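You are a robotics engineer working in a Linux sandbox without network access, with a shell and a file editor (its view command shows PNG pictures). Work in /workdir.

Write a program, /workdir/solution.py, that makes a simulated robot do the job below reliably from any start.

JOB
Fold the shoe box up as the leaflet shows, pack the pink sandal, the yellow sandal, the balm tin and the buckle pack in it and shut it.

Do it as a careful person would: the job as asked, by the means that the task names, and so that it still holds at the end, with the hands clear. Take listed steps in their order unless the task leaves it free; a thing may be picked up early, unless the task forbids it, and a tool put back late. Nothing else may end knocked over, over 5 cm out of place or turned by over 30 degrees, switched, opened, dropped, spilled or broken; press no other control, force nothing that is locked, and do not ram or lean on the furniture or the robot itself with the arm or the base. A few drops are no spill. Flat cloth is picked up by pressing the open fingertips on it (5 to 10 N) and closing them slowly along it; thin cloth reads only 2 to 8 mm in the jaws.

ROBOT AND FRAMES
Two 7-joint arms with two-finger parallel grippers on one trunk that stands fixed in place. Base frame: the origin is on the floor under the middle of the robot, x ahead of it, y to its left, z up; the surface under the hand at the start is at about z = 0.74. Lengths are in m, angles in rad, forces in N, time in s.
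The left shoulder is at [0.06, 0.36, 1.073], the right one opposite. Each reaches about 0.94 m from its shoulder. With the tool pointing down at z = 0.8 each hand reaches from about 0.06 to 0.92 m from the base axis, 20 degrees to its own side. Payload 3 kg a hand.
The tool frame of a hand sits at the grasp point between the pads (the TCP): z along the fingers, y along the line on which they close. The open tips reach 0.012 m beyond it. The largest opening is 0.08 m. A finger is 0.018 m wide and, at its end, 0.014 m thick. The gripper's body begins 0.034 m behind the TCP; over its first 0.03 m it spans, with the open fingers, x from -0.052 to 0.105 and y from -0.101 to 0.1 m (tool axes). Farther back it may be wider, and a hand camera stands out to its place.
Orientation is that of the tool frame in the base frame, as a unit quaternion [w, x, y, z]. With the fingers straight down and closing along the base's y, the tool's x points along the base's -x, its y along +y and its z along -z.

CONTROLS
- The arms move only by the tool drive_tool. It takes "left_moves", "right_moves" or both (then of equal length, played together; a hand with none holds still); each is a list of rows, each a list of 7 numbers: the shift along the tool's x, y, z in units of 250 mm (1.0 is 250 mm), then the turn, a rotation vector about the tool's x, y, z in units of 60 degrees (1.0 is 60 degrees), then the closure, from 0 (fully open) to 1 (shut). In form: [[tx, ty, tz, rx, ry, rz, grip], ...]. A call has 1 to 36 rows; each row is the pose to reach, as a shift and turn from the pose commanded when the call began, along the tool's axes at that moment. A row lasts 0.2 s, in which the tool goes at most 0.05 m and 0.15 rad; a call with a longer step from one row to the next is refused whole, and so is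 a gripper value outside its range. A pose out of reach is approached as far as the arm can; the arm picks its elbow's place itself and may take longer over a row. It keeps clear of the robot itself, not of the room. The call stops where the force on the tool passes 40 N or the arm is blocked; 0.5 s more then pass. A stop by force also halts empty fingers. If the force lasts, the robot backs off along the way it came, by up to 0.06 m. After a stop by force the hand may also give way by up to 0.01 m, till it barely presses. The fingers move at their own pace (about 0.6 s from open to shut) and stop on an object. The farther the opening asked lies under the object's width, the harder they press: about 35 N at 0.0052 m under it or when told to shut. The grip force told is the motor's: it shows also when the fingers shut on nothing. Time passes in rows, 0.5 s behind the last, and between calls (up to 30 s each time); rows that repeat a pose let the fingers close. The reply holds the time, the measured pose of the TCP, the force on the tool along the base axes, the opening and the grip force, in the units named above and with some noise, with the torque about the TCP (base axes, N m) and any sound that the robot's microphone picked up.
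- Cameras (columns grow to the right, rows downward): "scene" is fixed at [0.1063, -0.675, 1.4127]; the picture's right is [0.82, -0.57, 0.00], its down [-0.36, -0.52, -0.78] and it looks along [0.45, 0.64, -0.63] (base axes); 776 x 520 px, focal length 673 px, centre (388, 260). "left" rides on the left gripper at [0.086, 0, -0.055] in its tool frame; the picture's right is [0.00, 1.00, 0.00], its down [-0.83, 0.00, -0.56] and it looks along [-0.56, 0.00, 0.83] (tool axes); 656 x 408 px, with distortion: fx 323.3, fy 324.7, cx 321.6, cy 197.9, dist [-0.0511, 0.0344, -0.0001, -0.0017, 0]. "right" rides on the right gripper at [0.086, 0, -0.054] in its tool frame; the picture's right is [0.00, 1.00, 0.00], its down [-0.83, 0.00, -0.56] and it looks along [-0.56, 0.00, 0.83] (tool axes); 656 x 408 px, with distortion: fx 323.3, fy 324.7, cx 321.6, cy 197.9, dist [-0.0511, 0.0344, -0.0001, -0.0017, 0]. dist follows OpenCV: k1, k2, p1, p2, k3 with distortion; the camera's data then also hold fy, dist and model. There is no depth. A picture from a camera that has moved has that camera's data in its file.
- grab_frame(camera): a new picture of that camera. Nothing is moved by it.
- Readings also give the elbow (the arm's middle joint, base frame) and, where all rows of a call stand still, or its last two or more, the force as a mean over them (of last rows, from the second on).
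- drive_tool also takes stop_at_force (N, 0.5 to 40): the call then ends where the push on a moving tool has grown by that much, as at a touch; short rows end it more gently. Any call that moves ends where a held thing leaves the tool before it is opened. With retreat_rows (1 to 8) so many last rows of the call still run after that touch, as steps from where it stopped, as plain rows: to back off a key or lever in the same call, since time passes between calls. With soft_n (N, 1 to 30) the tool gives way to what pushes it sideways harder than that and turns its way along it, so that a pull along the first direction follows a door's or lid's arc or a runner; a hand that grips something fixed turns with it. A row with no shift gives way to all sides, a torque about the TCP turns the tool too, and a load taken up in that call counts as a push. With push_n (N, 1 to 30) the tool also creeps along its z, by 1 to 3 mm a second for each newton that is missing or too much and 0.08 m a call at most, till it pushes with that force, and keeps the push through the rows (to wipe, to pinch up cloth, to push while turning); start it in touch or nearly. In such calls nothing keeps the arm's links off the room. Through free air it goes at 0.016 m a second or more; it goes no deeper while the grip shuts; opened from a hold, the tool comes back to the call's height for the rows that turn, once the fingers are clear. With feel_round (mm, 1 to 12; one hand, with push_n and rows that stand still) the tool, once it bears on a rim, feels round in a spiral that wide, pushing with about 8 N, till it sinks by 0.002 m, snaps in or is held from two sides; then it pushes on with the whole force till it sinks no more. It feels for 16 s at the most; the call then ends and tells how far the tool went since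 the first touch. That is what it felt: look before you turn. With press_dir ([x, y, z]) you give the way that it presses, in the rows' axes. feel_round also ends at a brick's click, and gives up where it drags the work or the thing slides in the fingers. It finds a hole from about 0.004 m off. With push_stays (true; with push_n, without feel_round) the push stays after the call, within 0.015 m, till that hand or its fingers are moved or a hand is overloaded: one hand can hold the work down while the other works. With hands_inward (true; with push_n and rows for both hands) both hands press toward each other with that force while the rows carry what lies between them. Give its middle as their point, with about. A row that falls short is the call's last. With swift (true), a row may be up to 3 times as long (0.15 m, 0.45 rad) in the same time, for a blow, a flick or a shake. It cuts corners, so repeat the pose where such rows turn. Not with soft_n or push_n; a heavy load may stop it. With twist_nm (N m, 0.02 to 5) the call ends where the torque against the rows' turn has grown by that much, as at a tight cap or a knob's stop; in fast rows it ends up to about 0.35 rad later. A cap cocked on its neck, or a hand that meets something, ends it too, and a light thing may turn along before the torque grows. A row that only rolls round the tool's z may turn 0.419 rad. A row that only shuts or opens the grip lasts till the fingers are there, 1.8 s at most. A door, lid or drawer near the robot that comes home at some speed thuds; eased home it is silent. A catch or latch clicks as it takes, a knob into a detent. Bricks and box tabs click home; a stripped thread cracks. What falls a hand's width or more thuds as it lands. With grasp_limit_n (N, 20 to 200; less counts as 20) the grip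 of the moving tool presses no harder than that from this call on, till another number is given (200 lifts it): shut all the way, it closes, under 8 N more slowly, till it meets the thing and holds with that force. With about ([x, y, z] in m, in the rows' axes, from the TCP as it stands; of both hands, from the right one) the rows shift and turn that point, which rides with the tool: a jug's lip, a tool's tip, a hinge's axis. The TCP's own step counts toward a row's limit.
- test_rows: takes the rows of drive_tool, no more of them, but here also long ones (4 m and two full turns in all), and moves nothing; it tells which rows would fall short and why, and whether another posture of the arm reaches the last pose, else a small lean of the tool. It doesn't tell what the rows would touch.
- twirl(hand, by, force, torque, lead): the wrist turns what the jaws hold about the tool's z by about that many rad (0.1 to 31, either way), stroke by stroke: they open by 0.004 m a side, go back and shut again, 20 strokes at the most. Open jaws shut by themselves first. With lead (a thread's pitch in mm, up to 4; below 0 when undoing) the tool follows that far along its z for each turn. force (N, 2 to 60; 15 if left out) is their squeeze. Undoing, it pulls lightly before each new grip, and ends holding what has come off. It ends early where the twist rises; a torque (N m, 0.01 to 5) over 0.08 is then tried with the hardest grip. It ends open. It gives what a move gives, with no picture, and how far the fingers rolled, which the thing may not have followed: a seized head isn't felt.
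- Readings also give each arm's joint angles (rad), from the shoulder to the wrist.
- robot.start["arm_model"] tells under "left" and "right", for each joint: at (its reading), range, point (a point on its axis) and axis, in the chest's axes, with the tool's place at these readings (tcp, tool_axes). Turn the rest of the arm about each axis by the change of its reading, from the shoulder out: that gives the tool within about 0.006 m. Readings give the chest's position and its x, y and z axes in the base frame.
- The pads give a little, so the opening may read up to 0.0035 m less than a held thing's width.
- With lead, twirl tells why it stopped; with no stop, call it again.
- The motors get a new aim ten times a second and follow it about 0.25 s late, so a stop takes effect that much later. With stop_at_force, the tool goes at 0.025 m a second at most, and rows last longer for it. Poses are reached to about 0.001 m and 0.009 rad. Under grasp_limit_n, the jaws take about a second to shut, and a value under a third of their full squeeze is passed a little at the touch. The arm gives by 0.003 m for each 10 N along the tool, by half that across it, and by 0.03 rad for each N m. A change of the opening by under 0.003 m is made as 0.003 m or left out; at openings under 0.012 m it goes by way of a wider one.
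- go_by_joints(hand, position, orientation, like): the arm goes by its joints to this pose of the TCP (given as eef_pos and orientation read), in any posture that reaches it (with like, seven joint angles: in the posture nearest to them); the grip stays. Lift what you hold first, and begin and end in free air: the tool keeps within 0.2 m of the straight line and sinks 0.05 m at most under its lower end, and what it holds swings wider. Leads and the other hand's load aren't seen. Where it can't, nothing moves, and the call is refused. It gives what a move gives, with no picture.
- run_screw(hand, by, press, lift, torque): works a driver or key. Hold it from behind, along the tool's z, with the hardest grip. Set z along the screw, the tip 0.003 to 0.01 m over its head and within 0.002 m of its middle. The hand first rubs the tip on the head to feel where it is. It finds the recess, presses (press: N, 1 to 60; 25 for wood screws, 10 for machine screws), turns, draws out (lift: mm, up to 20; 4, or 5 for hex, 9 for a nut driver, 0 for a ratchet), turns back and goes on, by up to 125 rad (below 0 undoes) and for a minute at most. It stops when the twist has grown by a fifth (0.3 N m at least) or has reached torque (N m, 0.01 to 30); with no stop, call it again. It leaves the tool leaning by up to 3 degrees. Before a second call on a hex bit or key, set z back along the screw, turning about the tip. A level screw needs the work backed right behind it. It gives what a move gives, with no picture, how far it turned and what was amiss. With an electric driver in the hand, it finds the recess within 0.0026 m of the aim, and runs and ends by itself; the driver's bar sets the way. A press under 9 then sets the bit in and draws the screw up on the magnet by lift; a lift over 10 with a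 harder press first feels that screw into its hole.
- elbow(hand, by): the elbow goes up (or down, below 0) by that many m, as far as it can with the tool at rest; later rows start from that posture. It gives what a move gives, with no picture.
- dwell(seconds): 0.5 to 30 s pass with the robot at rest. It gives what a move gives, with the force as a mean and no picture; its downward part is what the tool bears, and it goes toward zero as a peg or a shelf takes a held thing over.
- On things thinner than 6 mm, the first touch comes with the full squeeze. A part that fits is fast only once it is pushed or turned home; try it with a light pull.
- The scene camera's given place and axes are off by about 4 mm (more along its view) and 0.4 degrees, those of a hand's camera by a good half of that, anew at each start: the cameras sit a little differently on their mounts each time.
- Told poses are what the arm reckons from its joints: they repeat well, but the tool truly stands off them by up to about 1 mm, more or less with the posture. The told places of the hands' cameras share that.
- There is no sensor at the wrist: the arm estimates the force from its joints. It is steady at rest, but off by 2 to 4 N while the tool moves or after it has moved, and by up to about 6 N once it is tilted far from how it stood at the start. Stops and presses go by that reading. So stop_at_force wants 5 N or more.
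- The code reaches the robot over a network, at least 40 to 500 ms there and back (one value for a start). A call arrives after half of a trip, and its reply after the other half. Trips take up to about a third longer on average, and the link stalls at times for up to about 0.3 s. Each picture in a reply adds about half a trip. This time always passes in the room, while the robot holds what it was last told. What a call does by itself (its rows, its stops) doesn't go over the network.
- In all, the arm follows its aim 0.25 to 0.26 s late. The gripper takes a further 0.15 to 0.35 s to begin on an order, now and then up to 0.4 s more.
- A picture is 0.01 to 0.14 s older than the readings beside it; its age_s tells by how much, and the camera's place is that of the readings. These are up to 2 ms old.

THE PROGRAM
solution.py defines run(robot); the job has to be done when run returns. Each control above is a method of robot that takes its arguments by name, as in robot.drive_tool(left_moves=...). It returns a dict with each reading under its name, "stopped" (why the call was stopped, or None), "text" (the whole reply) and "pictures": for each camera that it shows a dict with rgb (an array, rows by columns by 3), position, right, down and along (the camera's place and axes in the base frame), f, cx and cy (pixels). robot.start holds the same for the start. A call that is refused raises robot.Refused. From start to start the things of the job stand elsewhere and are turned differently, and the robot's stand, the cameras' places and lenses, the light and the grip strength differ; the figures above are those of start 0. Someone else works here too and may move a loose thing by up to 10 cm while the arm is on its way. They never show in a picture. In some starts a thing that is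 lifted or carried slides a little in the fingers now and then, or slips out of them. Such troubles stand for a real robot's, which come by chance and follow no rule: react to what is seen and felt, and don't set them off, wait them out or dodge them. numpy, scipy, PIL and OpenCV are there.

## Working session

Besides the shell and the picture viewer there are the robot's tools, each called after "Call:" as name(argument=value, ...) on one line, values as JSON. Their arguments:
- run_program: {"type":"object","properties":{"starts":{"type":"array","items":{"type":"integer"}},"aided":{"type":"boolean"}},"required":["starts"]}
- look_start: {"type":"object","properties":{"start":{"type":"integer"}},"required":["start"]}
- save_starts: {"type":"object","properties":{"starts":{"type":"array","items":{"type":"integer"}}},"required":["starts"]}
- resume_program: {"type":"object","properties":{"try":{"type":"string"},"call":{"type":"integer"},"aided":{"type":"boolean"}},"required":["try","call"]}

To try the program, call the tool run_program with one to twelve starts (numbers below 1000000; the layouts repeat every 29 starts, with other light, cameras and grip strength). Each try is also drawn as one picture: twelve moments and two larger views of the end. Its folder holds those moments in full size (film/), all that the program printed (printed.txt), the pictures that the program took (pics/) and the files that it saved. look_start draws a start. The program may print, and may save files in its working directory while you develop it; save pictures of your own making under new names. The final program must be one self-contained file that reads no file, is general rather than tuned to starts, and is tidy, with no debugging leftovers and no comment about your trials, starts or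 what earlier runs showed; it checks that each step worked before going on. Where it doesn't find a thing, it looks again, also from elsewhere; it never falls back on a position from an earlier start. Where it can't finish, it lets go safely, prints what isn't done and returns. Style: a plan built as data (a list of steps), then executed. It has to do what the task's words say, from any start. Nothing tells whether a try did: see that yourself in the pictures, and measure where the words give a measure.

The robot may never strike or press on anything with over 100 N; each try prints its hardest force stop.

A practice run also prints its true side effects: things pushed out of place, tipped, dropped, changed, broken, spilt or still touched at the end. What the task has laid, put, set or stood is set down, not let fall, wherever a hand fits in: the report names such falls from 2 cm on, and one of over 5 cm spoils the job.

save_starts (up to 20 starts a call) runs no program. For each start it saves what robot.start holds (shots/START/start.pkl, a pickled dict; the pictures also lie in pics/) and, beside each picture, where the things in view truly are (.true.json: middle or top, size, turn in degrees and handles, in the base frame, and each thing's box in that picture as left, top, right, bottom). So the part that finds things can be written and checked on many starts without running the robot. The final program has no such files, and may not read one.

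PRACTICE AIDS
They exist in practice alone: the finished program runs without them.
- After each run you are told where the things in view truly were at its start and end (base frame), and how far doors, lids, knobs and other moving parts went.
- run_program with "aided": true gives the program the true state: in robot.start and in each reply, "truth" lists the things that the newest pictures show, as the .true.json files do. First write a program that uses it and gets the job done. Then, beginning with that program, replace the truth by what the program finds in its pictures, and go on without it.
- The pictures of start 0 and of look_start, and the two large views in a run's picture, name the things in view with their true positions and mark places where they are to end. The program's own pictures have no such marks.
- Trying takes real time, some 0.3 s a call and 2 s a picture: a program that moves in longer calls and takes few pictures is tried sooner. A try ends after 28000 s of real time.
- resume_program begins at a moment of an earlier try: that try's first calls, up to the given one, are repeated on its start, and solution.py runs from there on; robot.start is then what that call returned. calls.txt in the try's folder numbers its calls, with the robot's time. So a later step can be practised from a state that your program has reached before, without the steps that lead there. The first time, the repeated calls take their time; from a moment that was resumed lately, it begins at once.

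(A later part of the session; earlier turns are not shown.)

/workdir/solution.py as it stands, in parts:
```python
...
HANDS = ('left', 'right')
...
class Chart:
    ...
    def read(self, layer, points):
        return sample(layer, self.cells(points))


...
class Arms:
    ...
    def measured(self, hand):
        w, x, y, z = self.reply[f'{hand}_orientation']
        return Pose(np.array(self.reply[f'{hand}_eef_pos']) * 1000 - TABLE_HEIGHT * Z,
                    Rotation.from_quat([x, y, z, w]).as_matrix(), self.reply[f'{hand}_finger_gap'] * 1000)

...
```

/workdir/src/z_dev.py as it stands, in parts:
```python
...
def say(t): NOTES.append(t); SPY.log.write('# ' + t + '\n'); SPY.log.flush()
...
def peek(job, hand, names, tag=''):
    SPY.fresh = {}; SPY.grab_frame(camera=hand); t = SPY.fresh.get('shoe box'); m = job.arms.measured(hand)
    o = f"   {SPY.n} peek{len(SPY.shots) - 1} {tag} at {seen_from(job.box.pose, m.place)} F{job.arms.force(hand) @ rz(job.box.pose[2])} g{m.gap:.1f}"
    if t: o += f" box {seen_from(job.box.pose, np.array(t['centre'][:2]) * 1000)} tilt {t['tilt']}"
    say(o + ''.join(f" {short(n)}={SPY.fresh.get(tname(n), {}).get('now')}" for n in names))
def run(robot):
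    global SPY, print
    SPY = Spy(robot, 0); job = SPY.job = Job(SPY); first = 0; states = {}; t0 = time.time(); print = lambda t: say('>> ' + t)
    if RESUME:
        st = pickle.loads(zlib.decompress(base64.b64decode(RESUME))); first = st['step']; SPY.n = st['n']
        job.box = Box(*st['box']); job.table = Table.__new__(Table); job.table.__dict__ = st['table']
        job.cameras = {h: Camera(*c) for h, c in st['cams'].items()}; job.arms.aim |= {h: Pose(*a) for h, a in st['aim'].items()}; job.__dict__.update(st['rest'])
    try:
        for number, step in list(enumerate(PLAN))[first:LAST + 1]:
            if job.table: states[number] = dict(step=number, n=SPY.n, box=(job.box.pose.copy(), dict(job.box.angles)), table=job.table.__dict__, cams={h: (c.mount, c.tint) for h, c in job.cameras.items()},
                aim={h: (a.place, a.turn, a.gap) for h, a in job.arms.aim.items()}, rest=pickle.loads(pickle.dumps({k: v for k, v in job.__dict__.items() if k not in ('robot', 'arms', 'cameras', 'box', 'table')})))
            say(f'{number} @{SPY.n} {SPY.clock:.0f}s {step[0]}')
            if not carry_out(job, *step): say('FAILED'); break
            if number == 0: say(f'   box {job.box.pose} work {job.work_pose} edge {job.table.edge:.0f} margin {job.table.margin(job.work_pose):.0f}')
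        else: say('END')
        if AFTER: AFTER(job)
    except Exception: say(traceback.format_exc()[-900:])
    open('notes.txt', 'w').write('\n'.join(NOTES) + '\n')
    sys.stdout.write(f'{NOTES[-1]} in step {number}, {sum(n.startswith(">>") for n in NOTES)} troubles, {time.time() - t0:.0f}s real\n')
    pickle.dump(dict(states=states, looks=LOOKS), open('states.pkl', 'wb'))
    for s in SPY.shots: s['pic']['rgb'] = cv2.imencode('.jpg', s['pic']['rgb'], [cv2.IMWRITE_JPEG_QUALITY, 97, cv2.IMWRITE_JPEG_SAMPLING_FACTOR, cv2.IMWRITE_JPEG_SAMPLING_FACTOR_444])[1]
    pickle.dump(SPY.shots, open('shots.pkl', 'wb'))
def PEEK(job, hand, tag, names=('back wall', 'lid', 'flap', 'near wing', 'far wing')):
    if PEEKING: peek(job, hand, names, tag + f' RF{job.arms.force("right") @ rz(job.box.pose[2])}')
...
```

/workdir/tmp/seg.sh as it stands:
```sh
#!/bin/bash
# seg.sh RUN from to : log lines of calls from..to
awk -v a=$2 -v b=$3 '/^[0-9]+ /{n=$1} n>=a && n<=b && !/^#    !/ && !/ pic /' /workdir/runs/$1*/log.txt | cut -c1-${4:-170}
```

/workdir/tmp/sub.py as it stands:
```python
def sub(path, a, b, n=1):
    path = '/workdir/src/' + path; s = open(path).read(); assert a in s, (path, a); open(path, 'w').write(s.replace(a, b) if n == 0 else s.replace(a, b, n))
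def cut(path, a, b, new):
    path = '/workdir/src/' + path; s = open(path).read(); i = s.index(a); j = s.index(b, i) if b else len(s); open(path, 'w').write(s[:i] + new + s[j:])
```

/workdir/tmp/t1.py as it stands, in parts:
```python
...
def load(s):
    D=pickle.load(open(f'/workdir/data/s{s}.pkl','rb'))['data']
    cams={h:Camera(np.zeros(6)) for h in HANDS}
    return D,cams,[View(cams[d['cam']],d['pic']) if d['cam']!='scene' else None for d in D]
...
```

```bash
cd /workdir && tmp/seg.sh 074_start13 194 226 190; echo; tmp/seg.sh 074_start27 194 215 190
```

```text
194 399s lift_edge:1023 | l [0.1 151.2 13.8] F[-2.1 0.3 6.3] g79.6 | r [1.5 -60.1 16.8] F[-2.2 -4.1 20.8] g0.0
195 402s lift_edge:1026 | l [1. 146. 13.8] F[-0.4 16.6 4.5] g79.9 | r [1.9 -60.8 16.6] F[-1.5 -6.1 21.8] g0.0
196 404s lift_edge:1029 | l [0.5 139.9 41.7] F[-0.4 11.8 2.7] g79.9 | r [2.4 -61.7 16.7] F[-0.5 -8. 21.8] g0.0
197 406s lift_edge:1031 | l [-0.4 151.5 21.5] F[0. -1. 0.6] g79.6 | r [2.5 -61.7 16.9] F[0.8 -7.6 20. ] g0.0
198 407s raise_front:1116 | l [-0.6 152.3 109.6] F[-0.1 0.6 -0.4] g79.6 | r [2.6 -61.5 16.8] F[1.3 -7. 20.3] g0.0
199 410s raise_front:1116 | l [-0.3 159.5 149.9] F[-0.8 -0.8 0.4] g79.6 | r [2.6 -61.2 16.7] F[1.2 -6.1 20.7] g0.0
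#    200 look38 d[ 2.8 -0.1] 0.1 err [ 0.9 -0.7] -0.6 fw=2(1)
201 415s raise_front:1117 | l [0.3 150.8 84.3] F[-0.2 -0.5 0.5] g79.6 | r [-0.2 -60.8 16.8] F[0.7 -5.5 20.4] g0.0
202 422s raise_front:1118 | l [0.1 59. 129.1] F[0.1 1.8 3.1] g79.9 | r [-0.2 -60.8 16.6] F[1.8 -4.3 21.5] g0.0
203 424s raise_front:1119 | l [0.3 152.1 134.6] F[-0.7 -0.3 0.5] g79.6 | r [-0.3 -60.6 16.8] F[1.7 -3.8 21.5] g0.0
204 428s raise_front:1120 | l [-0.1 159.7 150.2] F[-1.3 -0. -0.2] g79.6 | r [-0.3 -60.4 16.8] F[2.1 -3.7 21.3] g0.0
#    205 look39 d[0.1 0.1] 0.0 err [ 1.  -1.6] -0.5 fw=40(38) ns=86(86)
# 13 @205 428s roll the inner wall in
206 430s hold:837 | l [0.3 159.6 149.8] F[-0.8 -0. -0.2] g79.6 | r [-3.7 -59.9 99.4] F[0.4 -0.3 0. ] g0.0
207 433s hold:837 | l [0.2 159.7 150. ] F[-0.7 0.5 0.9] g79.6 | r [0.3 -195.5 109.8] F[1.8 -0.2 2.1] g69.7
#    208 look40 d[-1.7  0.2] 0.0 err [ 0.3 -1.4] -0.5
209 436s hold:844 | l [1.8 159.5 150. ] F[-1.1 0.6 0.5] g79.6 | r [0.7 -194.7 16.3] F[0.3 -1.6 6. ] g70.0
210 438s hold:845 | l [1.5 159.5 150.3] F[-1.1 0.5 0.4] g79.6 | r [0.8 -194.5 16. ] F[-3.9 -6.4 21.4] g70.0
211 442s roll_front:1139 | l [-0.2 210.7 102.1] F[-0.3 -0.8 0.4] g39.8 | r [0.9 -194.4 16. ] F[-4.5 -6.8 22.5] g70.0
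212 445s roll_front:1140 | l [-0.5 116.6 105.3] F[1.4 1. 1.6] g39.4 | r [1. -194.3 16. ] F[-3.2 -5.7 21.1] g70.0
213 452s roll_front:1141 | l [0.6 68.8 48.2] F[0.9 -0.1 4.8] g39.8 | r [1. -194.3 16. ] F[-2.7 -5.5 21. ] g70.0
214 454s roll_front:1142 | l [1.2 65. 22.7] F[1.6 2.2 4.9] g41.1 | r [1. -194.3 16. ] F[-3. -6.1 21.2] g70.0
# 14 @214 454s press its tabs into the slots
215 456s lock_tabs:1155 | l [0.4 75. 20.9] F[2.1 -1.4 -0.1] g24.5 | r [1.5 -192.9 15.8] F[-0.7 -4.9 21.1] g69.7
   ! stopped in row 3 (left hand): the held thing left the tool; the commanded pose is now the measured one
# >> press its tabs into the slots: stopped in row 3 (left hand): the held thing left the tool; the commanded pose is now the measured one
216 457s withdraw:862 | l [-1.9 68.9 103.9] F[-0.1 -15.9 -9.4] g26.5 | r [0.9 -186.7 15.9] F[1.4 7.4 22.1] g69.7
217 459s withdraw:862 | l [1.1 75.9 108.1] F[0.7 -1.3 0.5] g24.8 | r [0.8 -193.6 97.8] F[0.8 -0.7 -0.2] g69.7
218 459s withdraw:864 | l [0.9 76.1 115.1] F[-0.3 -0.8 -1.4] g24.8 | r [0.7 -193.3 109.8] F[0.6 -0.2 -1.7] g69.7
219 464s withdraw:864 | l [0. 159.8 149.9] F[1. 0.4 -0.1] g79.9 | r [-0.3 -280.3 149.6] F[1.6 0. -0.6] g79.9
220 465s hold:837 | l [0. 159.9 150. ] F[0.4 0.2 0.4] g79.9 | r [-0.7 -194.8 110.2] F[2.5 -3.1 0.8] g69.7
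#    221 look41 d[-18.   45.1] -22.9 err [ 4.9 16. ] -0.4 fw=72(51) wt=90(37) iw=45(58) fs=93
222 469s hold:844 | l [-28. 112.7 150. ] F[1.4 0.3 0.1] g79.9 | r [-0.7 -195. 16.4] F[2.1 -1. 5.8] g70.0
223 471s hold:845 | l [-28.3 112.6 150.3] F[1.3 0.2 0.1] g79.9 | r [-0.3 -194.3 15.8] F[0.1 -5.4 20.6] g70.0
224 474s lock_tabs:1151 | l [-0.1 67.8 90. ] F[0.6 -0.1 0.8] g70.0 | r [-0.3 -194.3 15.8] F[-0. -5.2 20.7] g70.0
225 476s lock_tabs:1152 | l [-0.6 64.5 20.4] F[0.1 1.1 0.5] g40.1 | r [-0.3 -194.3 15.8] F[0.1 -5.3 20.6] g70.0
226 478s lock_tabs:1155 | l [-0.4 71.9 19.9] F[0.4 -2.6 -1. ] g26.2 | r [-0.3 -193.9 15.8] F[-0.2 -5.4 20.1] g70.0

#    194 look36 d[-0.3  1.3] 0.1 err [-0.4 -0.7] 0.7 fw=39(38) fs=84(85) ns=87(86)
# 13 @194 427s roll the inner wall in
195 429s hold:837 | l [0.5 159. 149.3] F[-1. 1.6 -2. ] g79.9 | r [-3.8 -61.2 97.9] F[-1.3 -1.6 -0.4] g0.0
196 433s hold:837 | l [-0.1 160.7 150. ] F[-1.3 1.4 -2. ] g79.9 | r [1.2 -195.3 110. ] F[-1.4 -1.2 -0.7] g70.0
#    197 look37 d[-2.5  0.3] -0.0 err [-0.9 -0.5] 0.7
198 436s hold:844 | l [2.3 160.3 150.1] F[-1.5 1.5 -1.1] g79.9 | r [0.2 -194.6 16. ] F[-2.6 -0.2 2.7] g70.0
199 438s hold:845 | l [1.9 160. 150.6] F[-1.5 1.5 -1.2] g79.9 | r [0.2 -194.4 15.7] F[-8.2 -5.9 20.8] g70.0
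200 442s roll_front:1139 | l [-1.4 210.9 102.3] F[-0.4 0.3 -0.7] g39.4 | r [0.3 -194.4 15.7] F[-8.2 -5.8 20.4] g70.0
201 445s roll_front:1140 | l [0.1 118.2 105.1] F[-1. 3.6 -1.2] g39.2 | r [0.4 -194.3 15.7] F[-7.9 -5.2 20.6] g70.0
202 451s roll_front:1141 | l [0.4 68.7 48.4] F[0.8 0.6 4.1] g39.6 | r [0.4 -194.2 15.6] F[-8.5 -5.9 21.9] g70.0
203 454s roll_front:1142 | l [1. 64.7 21.7] F[-1.9 -0.2 3.2] g40.3 | r [0.5 -194.1 15.6] F[-8.9 -5.7 22.3] g70.0
# 14 @203 454s press its tabs into the slots
204 455s lock_tabs:1155 | l [1.3 68.5 20.5] F[-1.8 3.1 -0.7] g33.3 | r [1.4 -193.9 17.8] F[-2.6 -0.5 3.8] g69.8
   ! stopped in row 3 (left hand): the force on the tool passed its limit at 40 N (the readings are from after the stop); the commanded pose is now the measured one
# >> press its tabs into the slots: stopped in row 3 (left hand): the force on the tool passed its limit at 40 N (the readings are from after the stop); the commanded pose is now the measure
205 457s withdraw:861 | l [1.3 68.5 21.4] F[-0.4 -1.7 0.7] g45.4 | r [0.6 -193.2 16.3] F[-1.7 0.3 1.2] g70.0
206 459s withdraw:862 | l [0.6 66.6 107.5] F[-0. -4.9 -4. ] g48.2 | r [1. -191.1 19.3] F[-1.7 4.4 7.2] g70.0
207 461s withdraw:862 | l [1.5 69.1 109.6] F[-0.1 -0.3 -0.9] g47.9 | r [1.2 -192.5 109.1] F[-2.6 -1. -1.5] g70.0
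208 465s withdraw:864 | l [0.9 162.1 153.2] F[-0.6 0.6 -0.3] g79.9 | r [0.6 -279.9 150.2] F[-2.4 0.1 -1.8] g79.9
209 467s hold:837 | l [-0.2 160.3 150.1] F[-1.4 0.4 -0.3] g79.9 | r [0.2 -195.2 109.8] F[-3.5 -1.1 -1.7] g68.9
#    210 look38 d[-10.1   5.4] -7.4 err [-1.3  1.5] 0.3 fw=87(51) wt=86(35)
211 470s hold:844 | l [-10.6 154.7 149.4] F[-0.1 0.3 -1.8] g79.9 | r [0.1 -195.8 16.2] F[-2.4 -3.3 3. ] g69.1
212 472s hold:845 | l [-11. 154.7 149.7] F[-0.1 0.3 -1.8] g79.9 | r [0.7 -195. 15.7] F[-7.5 -8.5 21.1] g69.1
213 475s lock_tabs:1151 | l [-0.4 68.5 90.6] F[-1.1 2.1 0.3] g70.0 | r [0.8 -194.9 15.7] F[-7.2 -8.2 21.4] g69.1
214 478s lock_tabs:1152 | l [0.2 67.8 21.7] F[-1.5 3.9 4.2] g40.7 | r [1.2 -195.3 15.8] F[-4. -7.6 21.4] g69.1
215 479s lock_tabs:1155 | l [0.1 72. 21.5] F[-0.7 -1.6 3.3] g23.2 | r [1.2 -195.3 15.8] F[-4. -7.3 21.4] g69.1
```

```bash
cd /workdir && grep -n -E "^# 1[1-5] @" runs/074_start{2,5,0,10,21}/log.txt
```

```text
runs/074_start2/log.txt:201:# 11 @166 352s set the sides upright
runs/074_start2/log.txt:230:# 12 @189 396s stand the front wall up
runs/074_start2/log.txt:252:# 13 @207 444s roll the inner wall in
runs/074_start2/log.txt:263:# 14 @216 470s press its tabs into the slots
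runs/074_start2/log.txt:281:# 15 @230 491s make room for the right arm
runs/074_start5/log.txt:372:# 11 @303 658s set the sides upright
runs/074_start5/log.txt:401:# 12 @326 705s stand the front wall up
runs/074_start5/log.txt:423:# 13 @344 755s roll the inner wall in
runs/074_start5/log.txt:434:# 14 @353 785s press its tabs into the slots
runs/074_start5/log.txt:452:# 15 @367 808s make room for the right arm
runs/074_start0/log.txt:277:# 11 @232 483s set the sides upright
runs/074_start0/log.txt:306:# 12 @255 525s stand the front wall up
runs/074_start0/log.txt:328:# 13 @273 574s roll the inner wall in
runs/074_start0/log.txt:339:# 14 @282 600s press its tabs into the slots
runs/074_start10/log.txt:235:# 11 @196 388s set the sides upright
runs/074_start10/log.txt:264:# 12 @219 431s stand the front wall up
runs/074_start10/log.txt:286:# 13 @237 475s roll the inner wall in
runs/074_start10/log.txt:312:# 14 @257 526s press its tabs into the slots
runs/074_start21/log.txt:285:# 11 @228 465s set the sides upright
runs/074_start21/log.txt:311:# 12 @248 498s stand the front wall up
runs/074_start21/log.txt:338:# 13 @269 553s roll the inner wall in
runs/074_start21/log.txt:351:# 14 @280 584s press its tabs into the slots
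```

```bash
cd /workdir && tmp/seg.sh 074_start2 211 231 190; echo; tmp/seg.sh 074_start5 348 368 190; echo;  tmp/seg.sh 074_start0 277 285 190; echo; tmp/seg.sh 074_start21 274 288 190; echo; tmp/seg.sh 074_start10 196 250 190
```

```text
211 452s hold:844 | l [1.4 160. 149.7] F[0.7 -1.5 -2. ] g78.6 | r [-0.2 -194. 16.3] F[-0.2 -1. 3.7] g69.6
212 454s hold:845 | l [1.1 159.9 150. ] F[0.6 -1.5 -2.1] g78.6 | r [-0.2 -193.9 15.9] F[-4.3 -5.7 22.2] g69.6
213 458s roll_front:1139 | l [-0.5 211.3 101.8] F[0.4 -0.5 0.4] g39.6 | r [-0.2 -193.9 15.9] F[-5.2 -5.8 23. ] g69.6
214 461s roll_front:1140 | l [-0.1 117.3 105. ] F[-0.8 2.9 1.6] g39.3 | r [-0.1 -193.9 15.9] F[-4.4 -5.5 22.2] g69.6
215 467s roll_front:1141 | l [0.7 68.8 47.7] F[1.8 0.4 5.1] g39.9 | r [-0.1 -193.9 15.9] F[-4.4 -5.7 22.2] g69.6
216 470s roll_front:1142 | l [0.3 64.4 21.3] F[0.6 2.4 4.7] g40.8 | r [-0.1 -193.8 15.9] F[-4.3 -5.7 22.2] g69.6
# 14 @216 470s press its tabs into the slots
217 471s lock_tabs:1155 | l [0.5 71.8 20. ] F[1.8 -2.6 -0.5] g26.1 | r [-0.1 -193.8 15.9] F[-4.3 -5.9 22.6] g69.6
218 473s lock_tabs:1155 | l [0.3 79.8 20.4] F[-2.8 16.1 11.1] g9.9 | r [0.1 -193.4 15.9] F[-3. -6.5 28.2] g69.6
219 474s lock_tabs:1159 | l [0.3 80.3 20.4] F[-2.2 1.3 3.4] g9.3 | r [0.2 -193.4 15.9] F[-1.9 -2.9 21.4] g69.6
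220 475s lock_tabs:1159 | l [0.3 80.6 20.3] F[-1.7 -1. 2.7] g10.2 | r [0.2 -193.4 15.9] F[-1.6 -2.4 21.8] g69.6
221 476s lock_tabs:1159 | l [0.3 80.8 20.4] F[0.2 -1.2 -1.8] g11.4 | r [0.2 -193.4 15.8] F[-2.1 -3.1 22.2] g69.9
222 478s lock_tabs:1159 | l [0.3 81. 20.3] F[-0.4 -0.9 -0.6] g12.6 | r [0.2 -193.4 15.9] F[-1.6 -2.5 21.9] g69.9
223 479s lock_tabs:1159 | l [0.4 80.6 19.8] F[-1.2 6.6 -0.4] g10.5 | r [0.2 -193.4 15.8] F[-2. -2.6 21.4] g69.9
224 480s lock_tabs:1159 | l [0.4 79.9 19.6] F[-1.3 7. 0.5] g9.3 | r [0.2 -193.4 15.9] F[-1. -1.7 21. ] g69.9
   ! heard: click, click
225 482s lock_tabs:1162 | l [-0.1 78.1 74.5] F[1.4 -1.9 0.3] g30.3 | r [0.2 -193.4 15.8] F[-1.7 -2.8 21.6] g69.9
226 484s lock_tabs:1164 | l [0.5 74.2 65.7] F[-0.6 1. -0.4] g0.0 | r [0.2 -193.4 15.9] F[-2.3 -2.6 22.5] g69.9
227 486s lock_tabs:1165 | l [0.5 73.1 63.6] F[-3.4 1.3 19.5] g0.0 | r [0.2 -193.4 15.9] F[-1. -2. 21.1] g69.9
228 488s lock_tabs:1167 | l [0.8 73.8 102. ] F[-0.1 0.1 -0.7] g0.0 | r [0.2 -193.4 15.9] F[-1.7 -2.4 22.2] g69.9
229 491s lock_tabs:1167 | l [-0.4 159.5 149.8] F[-0.9 0.6 -0.4] g80.1 | r [0.2 -193.4 15.9] F[-1.4 -2.3 21.8] g69.9
#    230 look41 d[ 0.2 -1.2] 0.0 err [-0.6 -2.7] -0.4 fw=87(89)
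# 15 @230 491s make room for the right arm
# 16 @230 491s prise up the near wing
231 493s spread_elbow:718 | l [-0.4 160.7 300.6] F[-1.2 2.3 -0.1] g80.1 | r [-0.2 -192.3 15.8] F[-1.7 -2.5 22.6] g69.9
211 423s fold_ear:1098 | l [0. 167.9 16.8] F[-1.8 4.1 21.7] g69.3 | r [-36.3 -115. 109.6] F[0.6 0.4 1.4] g79.0
212 425s fold_ear:1098 | l [0. 167.9 16.8] F[-1.2 3.2 21.7] g69.3 | r [-0.7 -279.5 150.3] F[1.4 2.4 0.2] g79.0
#    213 look39 d[0.2 0.1] 0.0 err [-0.3  0.1] -0.1 ns=83(82) nbe=89
# 10 @213 425s fold the far back ear in
214 429s spread_elbow:718 | l [0.1 166.3 293.6] F[0.5 0.1 -0.9] g69.5 | r [-1.2 -279.3 150.1] F[0.4 2. 0. ] g79.0
215 433s spread_elbow:718 | l [158.8 299.7 340.1] F[0.1 0.3 0.1] g79.4 | r [-1.2 -279.3 150.1] F[1. 1. 0.2] g79.0
216 435s spread_elbow:719 | l [158.9 299.9 340.5] F[-0.1 0.6 -1.2] g79.4 | r [-1.2 -279.2 150.1] F[0.8 1.3 -0.2] g79.0
217 439s hold:837 | l [-0.6 166.2 109.9] F[1.5 -0. 0.5] g69.5 | r [-1.2 -279.4 150. ] F[-0.2 0.5 -0.1] g79.0
218 440s raise_elbow:713 | l [-0.5 166.6 109.9] F[0.5 0.3 0.2] g69.5 | r [-0.8 -278.9 150.2] F[-0.1 0.6 0.4] g79.0
   ! right hand out of reach, approached as far as the arm can: row 1
#    219 look40 d[ 0.6 -0.8] 0.3 err [-0.7  0.3] 0.2
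220 443s hold:844 | l [-0.2 166.4 17. ] F[-1.3 1.2 9.8] g69.3 | r [-2.9 -278.3 150.3] F[0.3 0.6 0.6] g79.0
221 445s hold:845 | l [-0.2 166.4 16.7] F[-1.1 6.8 22.2] g69.3 | r [-3. -278.3 150.4] F[0.1 0.6 0.7] g79.0
222 447s fold_ear:1094 | l [-0.2 166.2 16.7] F[-1.1 5.4 22.6] g69.3 | r [104.3 -113.5 96. ] F[-0.1 2. 2. ] g79.0
223 451s fold_ear:1095 | l [-0.2 166.2 16.7] F[-0.8 6.5 22.1] g69.3 | r [38.4 -64. 36. ] F[-1.4 -0. 1. ] g78.8
224 460s fold_ear:1096 | l [-0.2 166.1 16.7] F[-1.1 6.4 22.4] g69.3 | r [38.3 -64. 36. ] F[-1.4 -0.1 0.9] g78.8
225 462s fold_ear:1097 | l [-0.2 166.1 16.7] F[-3.2 5.7 21.4] g69.3 | r [35.8 -115.6 95.9] F[-0.3 1.3 0.9] g79.0
226 463s fold_ear:1098 | l [-0.2 166.1 16.7] F[-3.4 5.9 22.1] g69.3 | r [35.3 -115.9 109.1] F[0.5 1.1 2. ] g79.0
227 465s fold_ear:1098 | l [-0.2 166.1 16.7] F[-0.6 6.6 22.1] g69.3 | r [-0.2 -279.4 151.5] F[0.1 2. 0.8] g79.0
#    228 look41 d[-0.  -0.2] -0.0 err [-0.7  0. ] 0.2 fs=83(83) fbe=88
# 11 @228 465s set the sides upright
229 467s hold:837 | l [0.6 165.5 103.4] F[-0.3 -0.4 0. ] g69.5 | r [0.2 -279.1 151.4] F[0.1 1.9 0.5] g79.0
230 469s hold:837 | l [-0.2 159.5 149.6] F[0.1 -0.4 -0.9] g79.4 | r [1.1 -195. 108.8] F[-0.9 0.5 2.5] g69.5
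231 471s raise_elbow:713 | l [-0.5 160. 150.3] F[-0.2 -0.7 0.5] g79.4 | r [0.9 -195.2 108.8] F[-1. 1.2 1.9] g69.5
   ! left hand out of reach, approached as far as the arm can: row 1
211 470s hold:844 | l [-10.6 154.7 149.4] F[-0.1 0.3 -1.8] g79.9 | r [0.1 -195.8 16.2] F[-2.4 -3.3 3. ] g69.1
212 472s hold:845 | l [-11. 154.7 149.7] F[-0.1 0.3 -1.8] g79.9 | r [0.7 -195. 15.7] F[-7.5 -8.5 21.1] g69.1
213 475s lock_tabs:1151 | l [-0.4 68.5 90.6] F[-1.1 2.1 0.3] g70.0 | r [0.8 -194.9 15.7] F[-7.2 -8.2 21.4] g69.1
214 478s lock_tabs:1152 | l [0.2 67.8 21.7] F[-1.5 3.9 4.2] g40.7 | r [1.2 -195.3 15.8] F[-4. -7.6 21.4] g69.1
215 479s lock_tabs:1155 | l [0.1 72. 21.5] F[-0.7 -1.6 3.3] g23.2 | r [1.2 -195.3 15.8] F[-4. -7.3 21.4] g69.1
216 481s lock_tabs:1155 | l [0. 77.8 20.8] F[0.6 3.4 1.6] g0.0 | r [1.2 -195.3 15.8] F[-3.8 -7.2 21.3] g69.1
217 482s lock_tabs:1159 | l [-0.4 83. 21.1] F[-1.6 -1.6 1.9] g0.0 | r [1.2 -195.3 15.8] F[-3.8 -7.3 21.5] g69.1
218 483s lock_tabs:1159 | l [-0.2 84.4 20.6] F[-2.7 -1.2 3.3] g0.0 | r [1.2 -195.3 15.8] F[-4.1 -8.1 21.7] g69.1
219 484s lock_tabs:1159 | l [-0.2 85. 21.3] F[-2.1 -3.6 3.9] g0.0 | r [1.2 -195.3 15.8] F[-3.9 -7.7 21.4] g69.1
220 485s lock_tabs:1159 | l [-0.1 86.2 21.8] F[-3.6 -1. 6.2] g0.0 | r [1.2 -195.3 15.8] F[-3.9 -7.6 21.2] g69.1
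221 487s lock_tabs:1159 | l [0.1 84.2 20.6] F[-1.4 -0.9 1.5] g0.0 | r [1.1 -195.3 15.8] F[-3.7 -7.3 21.3] g69.1
222 488s lock_tabs:1159 | l [-0.2 83.8 20.4] F[-0.7 0.2 1.3] g0.0 | r [1.1 -195.3 15.8] F[-3.8 -7. 21.3] g69.1
223 489s lock_tabs:1159 | l [-0.4 85.4 20.8] F[-0.9 0. 2.5] g0.0 | r [1.1 -195.3 15.8] F[-3.7 -7.2 21.1] g69.1
224 490s lock_tabs:1159 | l [-0. 87.5 22.2] F[-0.7 0.3 5.5] g0.0 | r [1.1 -195.3 15.8] F[-3.7 -7.5 21.1] g69.1
225 492s lock_tabs:1159 | l [-0.1 85.4 20.8] F[-1.4 -0.4 0.9] g0.0 | r [1.1 -195.3 15.8] F[-3.8 -7.5 21.3] g69.1
226 493s lock_tabs:1159 | l [-0.3 83.8 20.7] F[-0.9 0.7 2.1] g0.0 | r [1.1 -195.2 15.8] F[-3.9 -7. 21.3] g69.1
227 494s lock_tabs:1159 | l [-0.4 85.2 20.9] F[-0.2 -0.6 3.9] g0.0 | r [1.1 -195.2 15.8] F[-4. -7.5 21.2] g69.1
228 495s lock_tabs:1159 | l [-0.4 87.5 22.2] F[-1. 0.4 6.3] g0.0 | r [1.1 -195.2 15.8] F[-3.4 -7.3 20.9] g69.1
229 497s lock_tabs:1159 | l [-0.5 85.2 20.8] F[-1.4 -0.3 1.2] g0.0 | r [1.2 -195.1 15.8] F[-3.8 -7.2 21.3] g69.1
230 498s lock_tabs:1159 | l [-0.9 83.7 20.4] F[-1.2 1.1 2.1] g0.0 | r [1.2 -195.1 15.8] F[-3.9 -6.9 21.2] g69.1
231 499s lock_tabs:1159 | l [-0.7 85.2 20.8] F[-2.4 0.9 1.8] g0.0 | r [1.2 -195.1 15.8] F[-3.8 -7.7 21.3] g69.1

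348 766s hold:844 | l [-0.1 160.4 149.5] F[0.8 0.8 -0.8] g77.9 | r [-0.2 -196.2 16.1] F[0.6 -4.7 7.7] g70.3
349 768s hold:845 | l [-0.3 160.4 149.6] F[0.8 0.7 -0.9] g77.9 | r [-0.3 -196.1 15.8] F[-0.6 -9.4 20.3] g70.3
350 771s roll_front:1139 | l [-0.2 211.1 102.4] F[0.7 0.8 0.7] g39.9 | r [-0.3 -196. 15.8] F[-0.7 -9.6 20.3] g70.3
351 775s roll_front:1140 | l [-0.2 117.8 105.7] F[0.6 3.7 0.1] g39.9 | r [-0.2 -195.9 15.8] F[0.2 -7.8 18.7] g70.3
352 782s roll_front:1141 | l [0.2 67.9 48.3] F[0.2 -2.6 6.5] g40.3 | r [-0.2 -195.9 15.8] F[-0.3 -8.9 20. ] g70.3
353 785s roll_front:1142 | l [0.3 65.1 21. ] F[0. 0.8 3. ] g40.3 | r [-0.1 -195.6 15.8] F[-0.9 -7.3 22.3] g70.3
# 14 @353 785s press its tabs into the slots
354 786s lock_tabs:1155 | l [0. 72.8 20.1] F[-2. -2.1 0.5] g25.5 | r [-0.2 -194.9 15.8] F[-0.9 -6.4 21.8] g70.3
355 788s lock_tabs:1155 | l [0.4 74.9 20.2] F[-2.2 -5.2 0.8] g22.0 | r [-0.1 -194.5 15.8] F[-0.4 -5.4 21.9] g70.3
356 789s lock_tabs:1159 | l [0.5 76. 20.1] F[1.9 5.2 -0.8] g20.5 | r [-0.1 -194.4 15.8] F[-0.3 -5.3 21.6] g70.3
357 791s lock_tabs:1159 | l [0.5 78.9 21.2] F[-0.1 6. -0.1] g16.0 | r [-0.1 -194.6 15.8] F[-0.4 -5.9 21.8] g70.3
358 792s lock_tabs:1159 | l [0.2 80.1 20.6] F[0.6 3.6 -1.3] g14.4 | r [-0.1 -194.7 15.8] F[-0.5 -6.3 22.1] g70.3
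359 794s lock_tabs:1159 | l [0.5 81.8 20.3] F[0.5 4.2 -3.3] g12.5 | r [0. -194.8 15.8] F[-1.3 -8.7 22.6] g70.3
360 795s lock_tabs:1159 | l [0.6 81.4 20.6] F[-0.1 8.6 -0.2] g10.6 | r [0. -194.9 15.8] F[-0.8 -7.8 22.1] g70.3
   ! heard: click, click
361 797s lock_tabs:1159 | l [0.5 80.6 20.2] F[0.5 8.2 0.4] g9.1 | r [0. -194.9 15.8] F[-0.8 -7.2 21.9] g70.3
362 799s lock_tabs:1162 | l [-0.3 78.6 74.3] F[-0.4 1.8 -0.7] g30.4 | r [0. -194.9 15.8] F[-1.1 -7.7 21.9] g70.3
363 801s lock_tabs:1164 | l [0.4 75. 66. ] F[-0.9 1.1 2.6] g0.0 | r [0. -194.9 15.8] F[-1.2 -8. 22.6] g70.3
364 803s lock_tabs:1165 | l [-0.1 73.8 63.6] F[-3.8 2.9 19.8] g0.0 | r [0. -194.9 15.8] F[-0.2 -7.1 21.5] g70.3
365 804s lock_tabs:1167 | l [-0.4 74.8 102.5] F[0. 1.7 -0.8] g0.0 | r [0. -194.9 15.8] F[-0.8 -7.7 21.9] g70.3
366 808s lock_tabs:1167 | l [0.4 159.6 150.4] F[-0.4 0.9 -0.8] g80.2 | r [0. -194.8 15.8] F[-0.9 -7.3 21.9] g70.3
#    367 look66 d[-0.2  0.2] 0.1 err [ 0.5 -2.6] 0.1 fw=88(89)
# 15 @367 808s make room for the right arm
# 16 @367 808s prise up the near wing
368 810s spread_elbow:718 | l [0.4 159.2 300.9] F[0.2 0.2 -0.7] g80.2 | r [-0.1 -195. 15.8] F[-1.2 -7.4 21.9] g70.3

277 583s hold:844 | l [0.4 159.6 150.2] F[-0. 0.6 -0.4] g79.6 | r [0.1 -194.3 16.3] F[0. -0.7 6.9] g69.8
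278 585s hold:845 | l [0.2 159.6 150.3] F[-0.1 0.6 -0.4] g79.6 | r [0.1 -194.3 16. ] F[0.3 -4.1 22.3] g69.8
279 588s roll_front:1139 | l [-0. 210.1 102.2] F[-0.7 0.1 0.1] g39.8 | r [0.1 -194.3 16. ] F[0.2 -3.3 22.5] g69.8
280 592s roll_front:1140 | l [0. 117.1 105.2] F[-1.2 2.7 -1.1] g39.4 | r [0.1 -194.2 16. ] F[0.2 -3.7 22.3] g69.8
281 598s roll_front:1141 | l [0.5 68.2 47.7] F[-0.8 -1.9 4.2] g39.8 | r [0.1 -194.2 16. ] F[0.8 -3.9 22. ] g69.8
282 600s roll_front:1142 | l [-0.2 64.8 21.1] F[-0.4 1.2 4.2] g40.5 | r [0.1 -194.2 16. ] F[0.5 -4.1 22.3] g69.8
# 14 @282 600s press its tabs into the slots
283 603s lock_tabs:1155 | l [-0.4 74.3 21. ] F[-0.2 -2.8 -0.1] g24.1 | r [0.2 -193.3 15.9] F[1.1 -1.6 21.5] g69.8
   ! stopped in row 3 (left hand): the held thing left the tool; the commanded pose is now the measured one
# >> press its tabs into the slots: stopped in row 3 (left hand): the held thing left the tool; the commanded pose is now the measured one
284 605s withdraw:862 | l [-0.2 74. 109.8] F[-1.6 -0.1 -2.1] g22.3 | r [0.2 -193.2 15.9] F[0.2 -1.1 22. ] g69.8
285 607s withdraw:862 | l [-0. 73.9 109.7] F[-0.1 0.8 -1.8] g22.3 | r [0.6 -193.8 104.1] F[0.4 0.4 0.1] g69.8

#    274 look48 d[-0.8 -0.6] -0.0 err [-0.7  0.7] 0.4
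275 567s hold:844 | l [0.3 160.4 150.1] F[0.3 -0.1 -0.2] g79.4 | r [0. -194.9 16.5] F[-0.4 1. 9.9] g69.9
276 569s hold:845 | l [0.5 160.4 150.2] F[0.3 -0.2 -0.2] g79.4 | r [0. -194.8 16.2] F[-0. -2.6 23.9] g69.9
277 572s roll_front:1139 | l [-0.4 211. 102.2] F[0.5 -0.2 0.4] g39.5 | r [0. -194.8 16.2] F[0.7 -1.5 19.5] g69.9
278 576s roll_front:1140 | l [-0.5 116.6 105.2] F[1.5 3.1 0.9] g39.3 | r [0. -194.8 16.2] F[0.2 -2.8 20.3] g69.9
279 582s roll_front:1141 | l [-0.3 68.2 49. ] F[0.2 -1. 6.6] g39.7 | r [0. -194.8 16.2] F[0.4 -2.6 20.8] g69.9
280 584s roll_front:1142 | l [-0.5 64.5 20.4] F[0.1 -3.7 1.4] g40.1 | r [0. -194.8 16.2] F[0.2 -2.4 20.7] g69.9
# 14 @280 584s press its tabs into the slots
281 586s lock_tabs:1155 | l [-0.2 74.6 20.3] F[1.2 -3.4 0.6] g24.5 | r [-0.2 -193.8 16. ] F[-1. -0.3 22.6] g69.9
   ! stopped in row 3 (left hand): the held thing left the tool; the commanded pose is now the measured one
# >> press its tabs into the slots: stopped in row 3 (left hand): the held thing left the tool; the commanded pose is now the measured one
282 588s withdraw:862 | l [-3.3 70. 108.4] F[0.5 -22.2 -14.6] g27.7 | r [-0.8 -186.8 20.3] F[0.6 19.3 26.3] g70.1
283 590s withdraw:862 | l [-0.3 75.3 109.1] F[-0.5 -0.5 -0.6] g22.8 | r [-0.3 -194.3 104.3] F[1.1 2.4 0.2] g69.9
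284 590s withdraw:864 | l [-0.2 75.4 109.1] F[-0.5 -0.4 -0.6] g22.8 | r [-0.3 -194.2 110.4] F[1.9 2.3 -0.6] g69.9
285 594s withdraw:864 | l [3.3 164.4 151.5] F[0.3 -1.2 0.3] g79.4 | r [-0. -280.2 151. ] F[2.2 0.4 0.4] g80.0
286 595s hold:837 | l [-0.5 160.2 150.4] F[0.3 0.2 -0.4] g79.4 | r [0.4 -194.6 110.6] F[-0.3 0.6 1.1] g69.7
#    287 look49 d[-19.   49.5] -19.7 err [0.2 9.5] 0.7 fw=77(51) wt=90(38) iw=45(58) fs=91 fbe=77(88) nbe=85
288 599s hold:844 | l [-19.8 110.4 149.9] F[-1.1 -0.4 -0.4] g79.4 | r [0.4 -194.1 16.4] F[0.3 0.3 6.2] g69.5

#    196 look39 d[ 0.2 -0.2] 0.0 err [-0.9 -0.5] 0.2 fs=81(81) fbe=85
# 11 @196 388s set the sides upright
197 389s spread_elbow:718 | l [-0. 167.7 16.3] F[-7. 3.1 22.8] g69.5 | r [-0.7 -279.7 299.7] F[-1. 1.5 -0.5] g77.8
198 392s spread_elbow:718 | l [-0. 167.7 16.3] F[-7.1 3.1 23.1] g69.5 | r [-30.9 -448.5 339.7] F[-2.1 0.3 -0.2] g77.8
199 397s spread_elbow:719 | l [-0. 167.7 16.3] F[-5.4 4.8 22.6] g69.5 | r [-31.5 -448.4 339.1] F[-2.3 0.2 -0.9] g77.8
200 398s hold:837 | l [-0.8 166.3 101.1] F[0.3 -2.8 -1.4] g69.5 | r [-30.6 -448. 339. ] F[-1.9 -0.4 -1.5] g77.8
201 402s hold:837 | l [0.4 160. 150.2] F[1.2 0.1 0.7] g78.5 | r [3. -195.3 110.7] F[-0.2 -1.6 0.6] g68.8
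202 404s raise_elbow:713 | l [0.6 160.1 150.3] F[0.7 0. -1.1] g78.5 | r [2.5 -195.8 110.6] F[-0.7 -1.6 0.5] g68.8
   ! left hand out of reach, approached as far as the arm can: row 1
#    203 look40 d[0.2 0.3] -0.1 err [-0.7 -0.2] 0.1
204 407s hold:844 | l [0. 159.8 150.3] F[0. 0. -0.3] g78.5 | r [0.1 -194.9 16.5] F[-1.8 -1.1 5.1] g68.8
205 409s hold:845 | l [-0.3 159.8 150.5] F[0.2 0.2 -0.4] g78.5 | r [0.1 -194.9 16.3] F[-3.1 -4.7 19.4] g68.8
206 412s swing:1064 | l [90.1 -0.2 84. ] F[0.4 -0.7 1.2] g78.5 | r [0.1 -194.8 16.2] F[-5.4 -6.9 22.4] g68.8
207 413s swing:1065 | l [66.3 1. 55.5] F[3.5 -1.6 0.8] g79.2 | r [0. -194.4 16.2] F[-3.4 -4.3 21.3] g68.8
208 416s swing:1066 | l [66.3 1. 55.4] F[3.4 -1.3 0.9] g79.2 | r [0. -194.3 16. ] F[-3.7 -4.3 21.9] g68.8
209 418s swing:1067 | l [89.7 -0.3 83.2] F[1.3 -0.5 0. ] g78.5 | r [0. -194.3 16. ] F[-5.3 -4.5 22.2] g68.8
210 419s right_sides:1107 | l [90.1 -0.3 109.8] F[0.6 -2.6 -0.6] g78.5 | r [0. -194.3 16. ] F[-5.7 -5.1 23.1] g68.8
211 421s right_sides:1107 | l [0.3 159.6 149.6] F[-0.2 -0.5 -0.2] g78.5 | r [0. -194.3 16. ] F[-5.4 -4.7 22.2] g68.8
#    212 look41 d[-1.   0.5] 0.2 err [-0.6 -0.7] 0.3 fs=89
213 423s swing:1064 | l [-88.7 0.2 83.1] F[2. -0. -1.1] g78.5 | r [0.3 -194.8 16. ] F[-4.5 -3.9 21.7] g68.8
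214 425s swing:1065 | l [-65. 0.4 53.6] F[-6.4 1.3 1.4] g79.6 | r [1.5 -194.5 16. ] F[-3. -3.6 21.3] g68.8
215 427s swing:1066 | l [-65. 0.4 53.6] F[-6.2 1.1 0.8] g79.6 | r [1.5 -194.5 16. ] F[-2.9 -3.2 20.8] g68.8
216 429s swing:1067 | l [-89.2 0.5 83.1] F[0.4 0.1 -0.4] g78.5 | r [1.5 -194.5 16. ] F[-2.7 -3.1 20.1] g68.8
217 430s right_sides:1107 | l [-89.1 -0.6 109.6] F[-0.1 -0.4 0.7] g78.5 | r [1.5 -194.5 16. ] F[-2.8 -3.4 21.1] g68.8
218 431s right_sides:1107 | l [1. 160.1 150. ] F[-1.9 -0.6 0.5] g78.5 | r [1.5 -194.5 15.9] F[-2.9 -3.2 20.7] g68.8
#    219 look42 d[2.  0.4] -0.3 err [-0.5 -0.3] -0.0 ns=93
# 12 @219 431s stand the front wall up
220 433s hold:837 | l [-2.3 159.6 149.3] F[-2.4 -0.3 0.7] g78.5 | r [-1. -195.1 100.8] F[-2.7 -0.7 1.5] g68.8
221 437s hold:837 | l [1.3 159.8 149. ] F[-1.3 -0.6 -1.1] g78.5 | r [1. -61.5 109.3] F[1.5 -0.1 1.4] g0.0
#    222 look43 d[-0.4 -0.6] -0.0 err [-0.9 -0.9] -0.0
223 440s hold:844 | l [1.1 160.4 149.4] F[-0.4 -0.3 -0.6] g78.5 | r [0.1 -62. 18.2] F[-3.7 -1.5 10.5] g0.0
224 441s hold:845 | l [1.2 160.3 149.5] F[-0.4 -0.4 -0.5] g78.5 | r [1. -60.9 17.1] F[-5.5 -4.7 21.4] g0.0
225 445s lift_edge:1022 | l [-0.7 151. 84.1] F[1.2 0.6 0.5] g78.5 | r [1.2 -60.6 17.1] F[-4.8 -4.3 21.7] g0.0
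226 448s lift_edge:1023 | l [-1. 151.4 14.2] F[0.1 -0.8 3.4] g78.5 | r [1.4 -60.5 17.1] F[-4. -3.2 20.9] g0.0
227 450s lift_edge:1026 | l [-0.1 145.8 13.9] F[-1.7 14.8 1.9] g79.9 | r [1.5 -61.3 17.1] F[-4. -6.4 21.4] g0.0
228 452s lift_edge:1029 | l [-0.4 138.8 42.3] F[-1.7 13.6 2. ] g79.9 | r [1.9 -62. 17. ] F[-3.6 -7.9 21.7] g0.0
229 454s lift_edge:1031 | l [-1. 152.7 22.2] F[-0.8 0.6 1.4] g78.5 | r [2. -61.9 17. ] F[-3.7 -7.3 21.5] g0.0
230 455s raise_front:1116 | l [-0.6 152.9 110.7] F[-0.4 -0. 0.6] g78.5 | r [2.1 -61.7 17. ] F[-2.5 -6.3 21.1] g0.0
231 459s raise_front:1116 | l [-0. 160.3 150.9] F[1.6 0.1 0.7] g78.5 | r [2. -61.3 17.3] F[-2.7 -5.7 21.3] g0.0
#    232 look44 d[2.3 0.5] -0.1 err [-0.6 -0.5] -0.1 fw=1(1)
233 462s raise_front:1117 | l [-0.4 151.9 84.9] F[0.7 0.3 2. ] g78.5 | r [-0.2 -61.4 17.3] F[-2.5 -5. 21.9] g0.0
234 470s raise_front:1118 | l [-0.6 59.4 129.7] F[0.8 2.2 0.4] g78.8 | r [-0.1 -61.3 17.3] F[-2.1 -4.3 21.3] g0.0
235 472s raise_front:1119 | l [-1.1 153.1 135.4] F[-1.9 -0.4 -0.1] g78.5 | r [0. -61.1 16.9] F[-1.3 -2.8 20.2] g0.0
236 475s raise_front:1120 | l [-1.1 160.5 150.3] F[-0.4 -0.1 0. ] g78.5 | r [0. -60.8 16.9] F[-1.9 -3.4 20.9] g0.0
#    237 look45 d[-0.1  0.6] 0.0 err [-0.6 -0.9] -0.1 fw=39(38) fs=84(84) ns=86(86)
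# 13 @237 475s roll the inner wall in
238 477s hold:837 | l [-0.6 159.9 150. ] F[-0.2 -0.6 0.6] g78.5 | r [-2.7 -61.4 101.3] F[1.3 0.9 0.6] g0.0
239 481s hold:837 | l [-0.5 159.9 151.1] F[-0.2 -0. -0.2] g78.5 | r [-0.7 -194.5 109.2] F[-2.2 1.2 0. ] g69.8
#    240 look46 d[-1.5 -0.2] -0.0 err [-1.1 -1. ] -0.1
241 484s hold:844 | l [0.7 160.1 151.2] F[-0.7 -0.1 -0.2] g78.5 | r [-0. -194.5 16.4] F[-2.9 -1.4 7.3] g69.8
242 486s hold:845 | l [0.4 160. 151.4] F[-0.7 -0.1 -0.2] g78.5 | r [-0. -194.5 16.1] F[-6.4 -4.3 21.4] g69.8
243 489s roll_front:1139 | l [-0.7 210.7 102.4] F[-0.8 0.4 0.6] g39.6 | r [-0. -194.5 16.1] F[-6.7 -4.5 21.7] g69.8
244 493s roll_front:1140 | l [-0.6 117.7 105.8] F[-0.9 2.8 0.7] g39.6 | r [-0. -194.5 16.1] F[-6.3 -3.7 21.1] g69.8
245 499s roll_front:1141 | l [0.1 68.4 61.5] F[-11. 3.4 34.9] g39.2 | r [-0. -194.5 16.1] F[-7.4 -6.8 23.5] g69.8
246 500s roll_front:1142 | l [1.6 67.9 60.9] F[1.5 -0.7 4.4] g39.6 | r [1. -194.3 16.4] F[-2.2 -1.9 2.4] g69.8
   ! stopped in row 2 (left hand): the force on the tool passed its limit at 41 N (the readings are from after the stop); the commanded pose is now the measured one
# >> roll the inner wall in: stopped in row 2 (left hand): the force on the tool passed its limit at 41 N (the readings are from after the stop); the commanded pose is now the measured one
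247 500s withdraw:862 | l [0.9 67.9 108.6] F[-0.5 -0.6 -0.6] g39.6 | r [1. -194.4 16.4] F[-0.7 -0.7 1.6] g69.8
248 502s withdraw:862 | l [1. 67.8 108.7] F[-0.2 -0.5 0.1] g39.6 | r [0.6 -194. 109.1] F[-0.7 -0.8 1.3] g69.8
249 505s withdraw:864 | l [0.1 159.9 151. ] F[-0.5 -0.1 0.2] g79.6 | r [-0.9 -279.1 150.6] F[-1.3 -1.1 -0.4] g79.9
250 507s hold:837 | l [0. 160.2 151. ] F[0.2 -0.1 0.7] g79.6 | r [1. -195.9 108.8] F[0.3 -1.2 -0.8] g69.8
```

```bash
cd /workdir && cat > build.py <<'E'
#!/usr/bin/env python3
# build.py final | build.py [last=N] [from=RUN:STEP[,RUN:STEP..]] [call=N] [step=K] [peek=1] [extra=file]
import sys, glob, pickle, base64, zlib
parts = sorted(glob.glob('/workdir/src/[a-y]_*.py')); s = ''.join(open(p).read() for p in parts)
if sys.argv[1:] != ['final']:
    s += open('/workdir/src/z_dev.py').read(); a = dict(x.split('=') for x in sys.argv[1:])
    if 'last' in a: s += f"LAST = {a['last']}\n"
    if 'peek' in a: s += 'PEEKING = True\n'
    if 'extra' in a: s += open(a['extra']).read()
    if 'from' in a:
        sts = []
        for item in a['from'].split(','):
            run, step = item.split(':'); d = sorted(glob.glob(f'/workdir/runs/{run}*'), key=len)[0]; st = pickle.load(open(d + '/states.pkl', 'rb'))['states'][int(step)]
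            if 'call' in a: st['n'] = int(a['call']); st['aim'] = {}
            if 'step' in a: st['step'] = int(a['step'])
            st['clock'] = ([float(l.split()[1][:-1]) for l in open(d + '/log.txt') if l[0].isdigit() and ' pic ' not in l and int(l.split()[0]) <= st['n']] or [st.get('clock', 0)])[-1]
            sts.append(st); print('resume', d.split('/')[-1], 'call', st['n'])
        s += f"RESUME = {base64.b64encode(zlib.compress(pickle.dumps(sts)))!r}\n"
else: s = ''.join(l for l in s.splitlines(True) if not l.lstrip().startswith('PEEK('))
open('/workdir/solution.py', 'w').write(s); compile(s, 'solution.py', 'exec')
E
cd tmp && python - <<'E'
from sub import *
sub('z_dev.py', "st = pickle.loads(zlib.decompress(base64.b64decode(RESUME))); first", "st = min(pickle.loads(zlib.decompress(base64.b64decode(RESUME))), key=lambda st: abs(st['clock'] - robot.start['clock']) + sum(np.linalg.norm(a[0] - job.arms.measured(h).place) for h, a in st['aim'].items())); SPY.clock = robot.start['clock']; first")
sub('z_dev.py', "states[number] = dict(step=number, n=SPY.n,", "states[number] = dict(step=number, n=SPY.n, clock=SPY.clock,")
E
cat > /workdir/tmp/x1.py <<'E'
def AFTER(job):
    for h in HANDS: peek(job, h, ['front wall', 'wall top', 'inner wall', 'far side', 'near side', 'far front ear', 'near front ear'])
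    say(str(list(SPY.fresh)))
E
cd /workdir && ./build.py from=074_start10:13 call=245 step=13 last=12 extra=tmp/x1.py && sed -i 's/^    SPY = Spy(robot, 0); job/    number = 0; SPY = Spy(robot, 0); job/' src/z_dev.py && ./build.py from=074_start10:13 call=245 step=13 last=12 extra=tmp/x1.py; head -5 runs/074_start10/calls.txt; sed -n 243,247p runs/074_start10/calls.txt
```

```text
resume 074_start10 call 245
resume 074_start10 call 245
1 1.2 s drive_tool
2 3.5 s drive_tool
3 3.6 s grab_frame
4 3.7 s grab_frame
5 5.4 s drive_tool
243 489.1 s drive_tool
244 492.6 s drive_tool
245 498.6 s drive_tool
246 499.5 s drive_tool
247 500.4 s drive_tool
```

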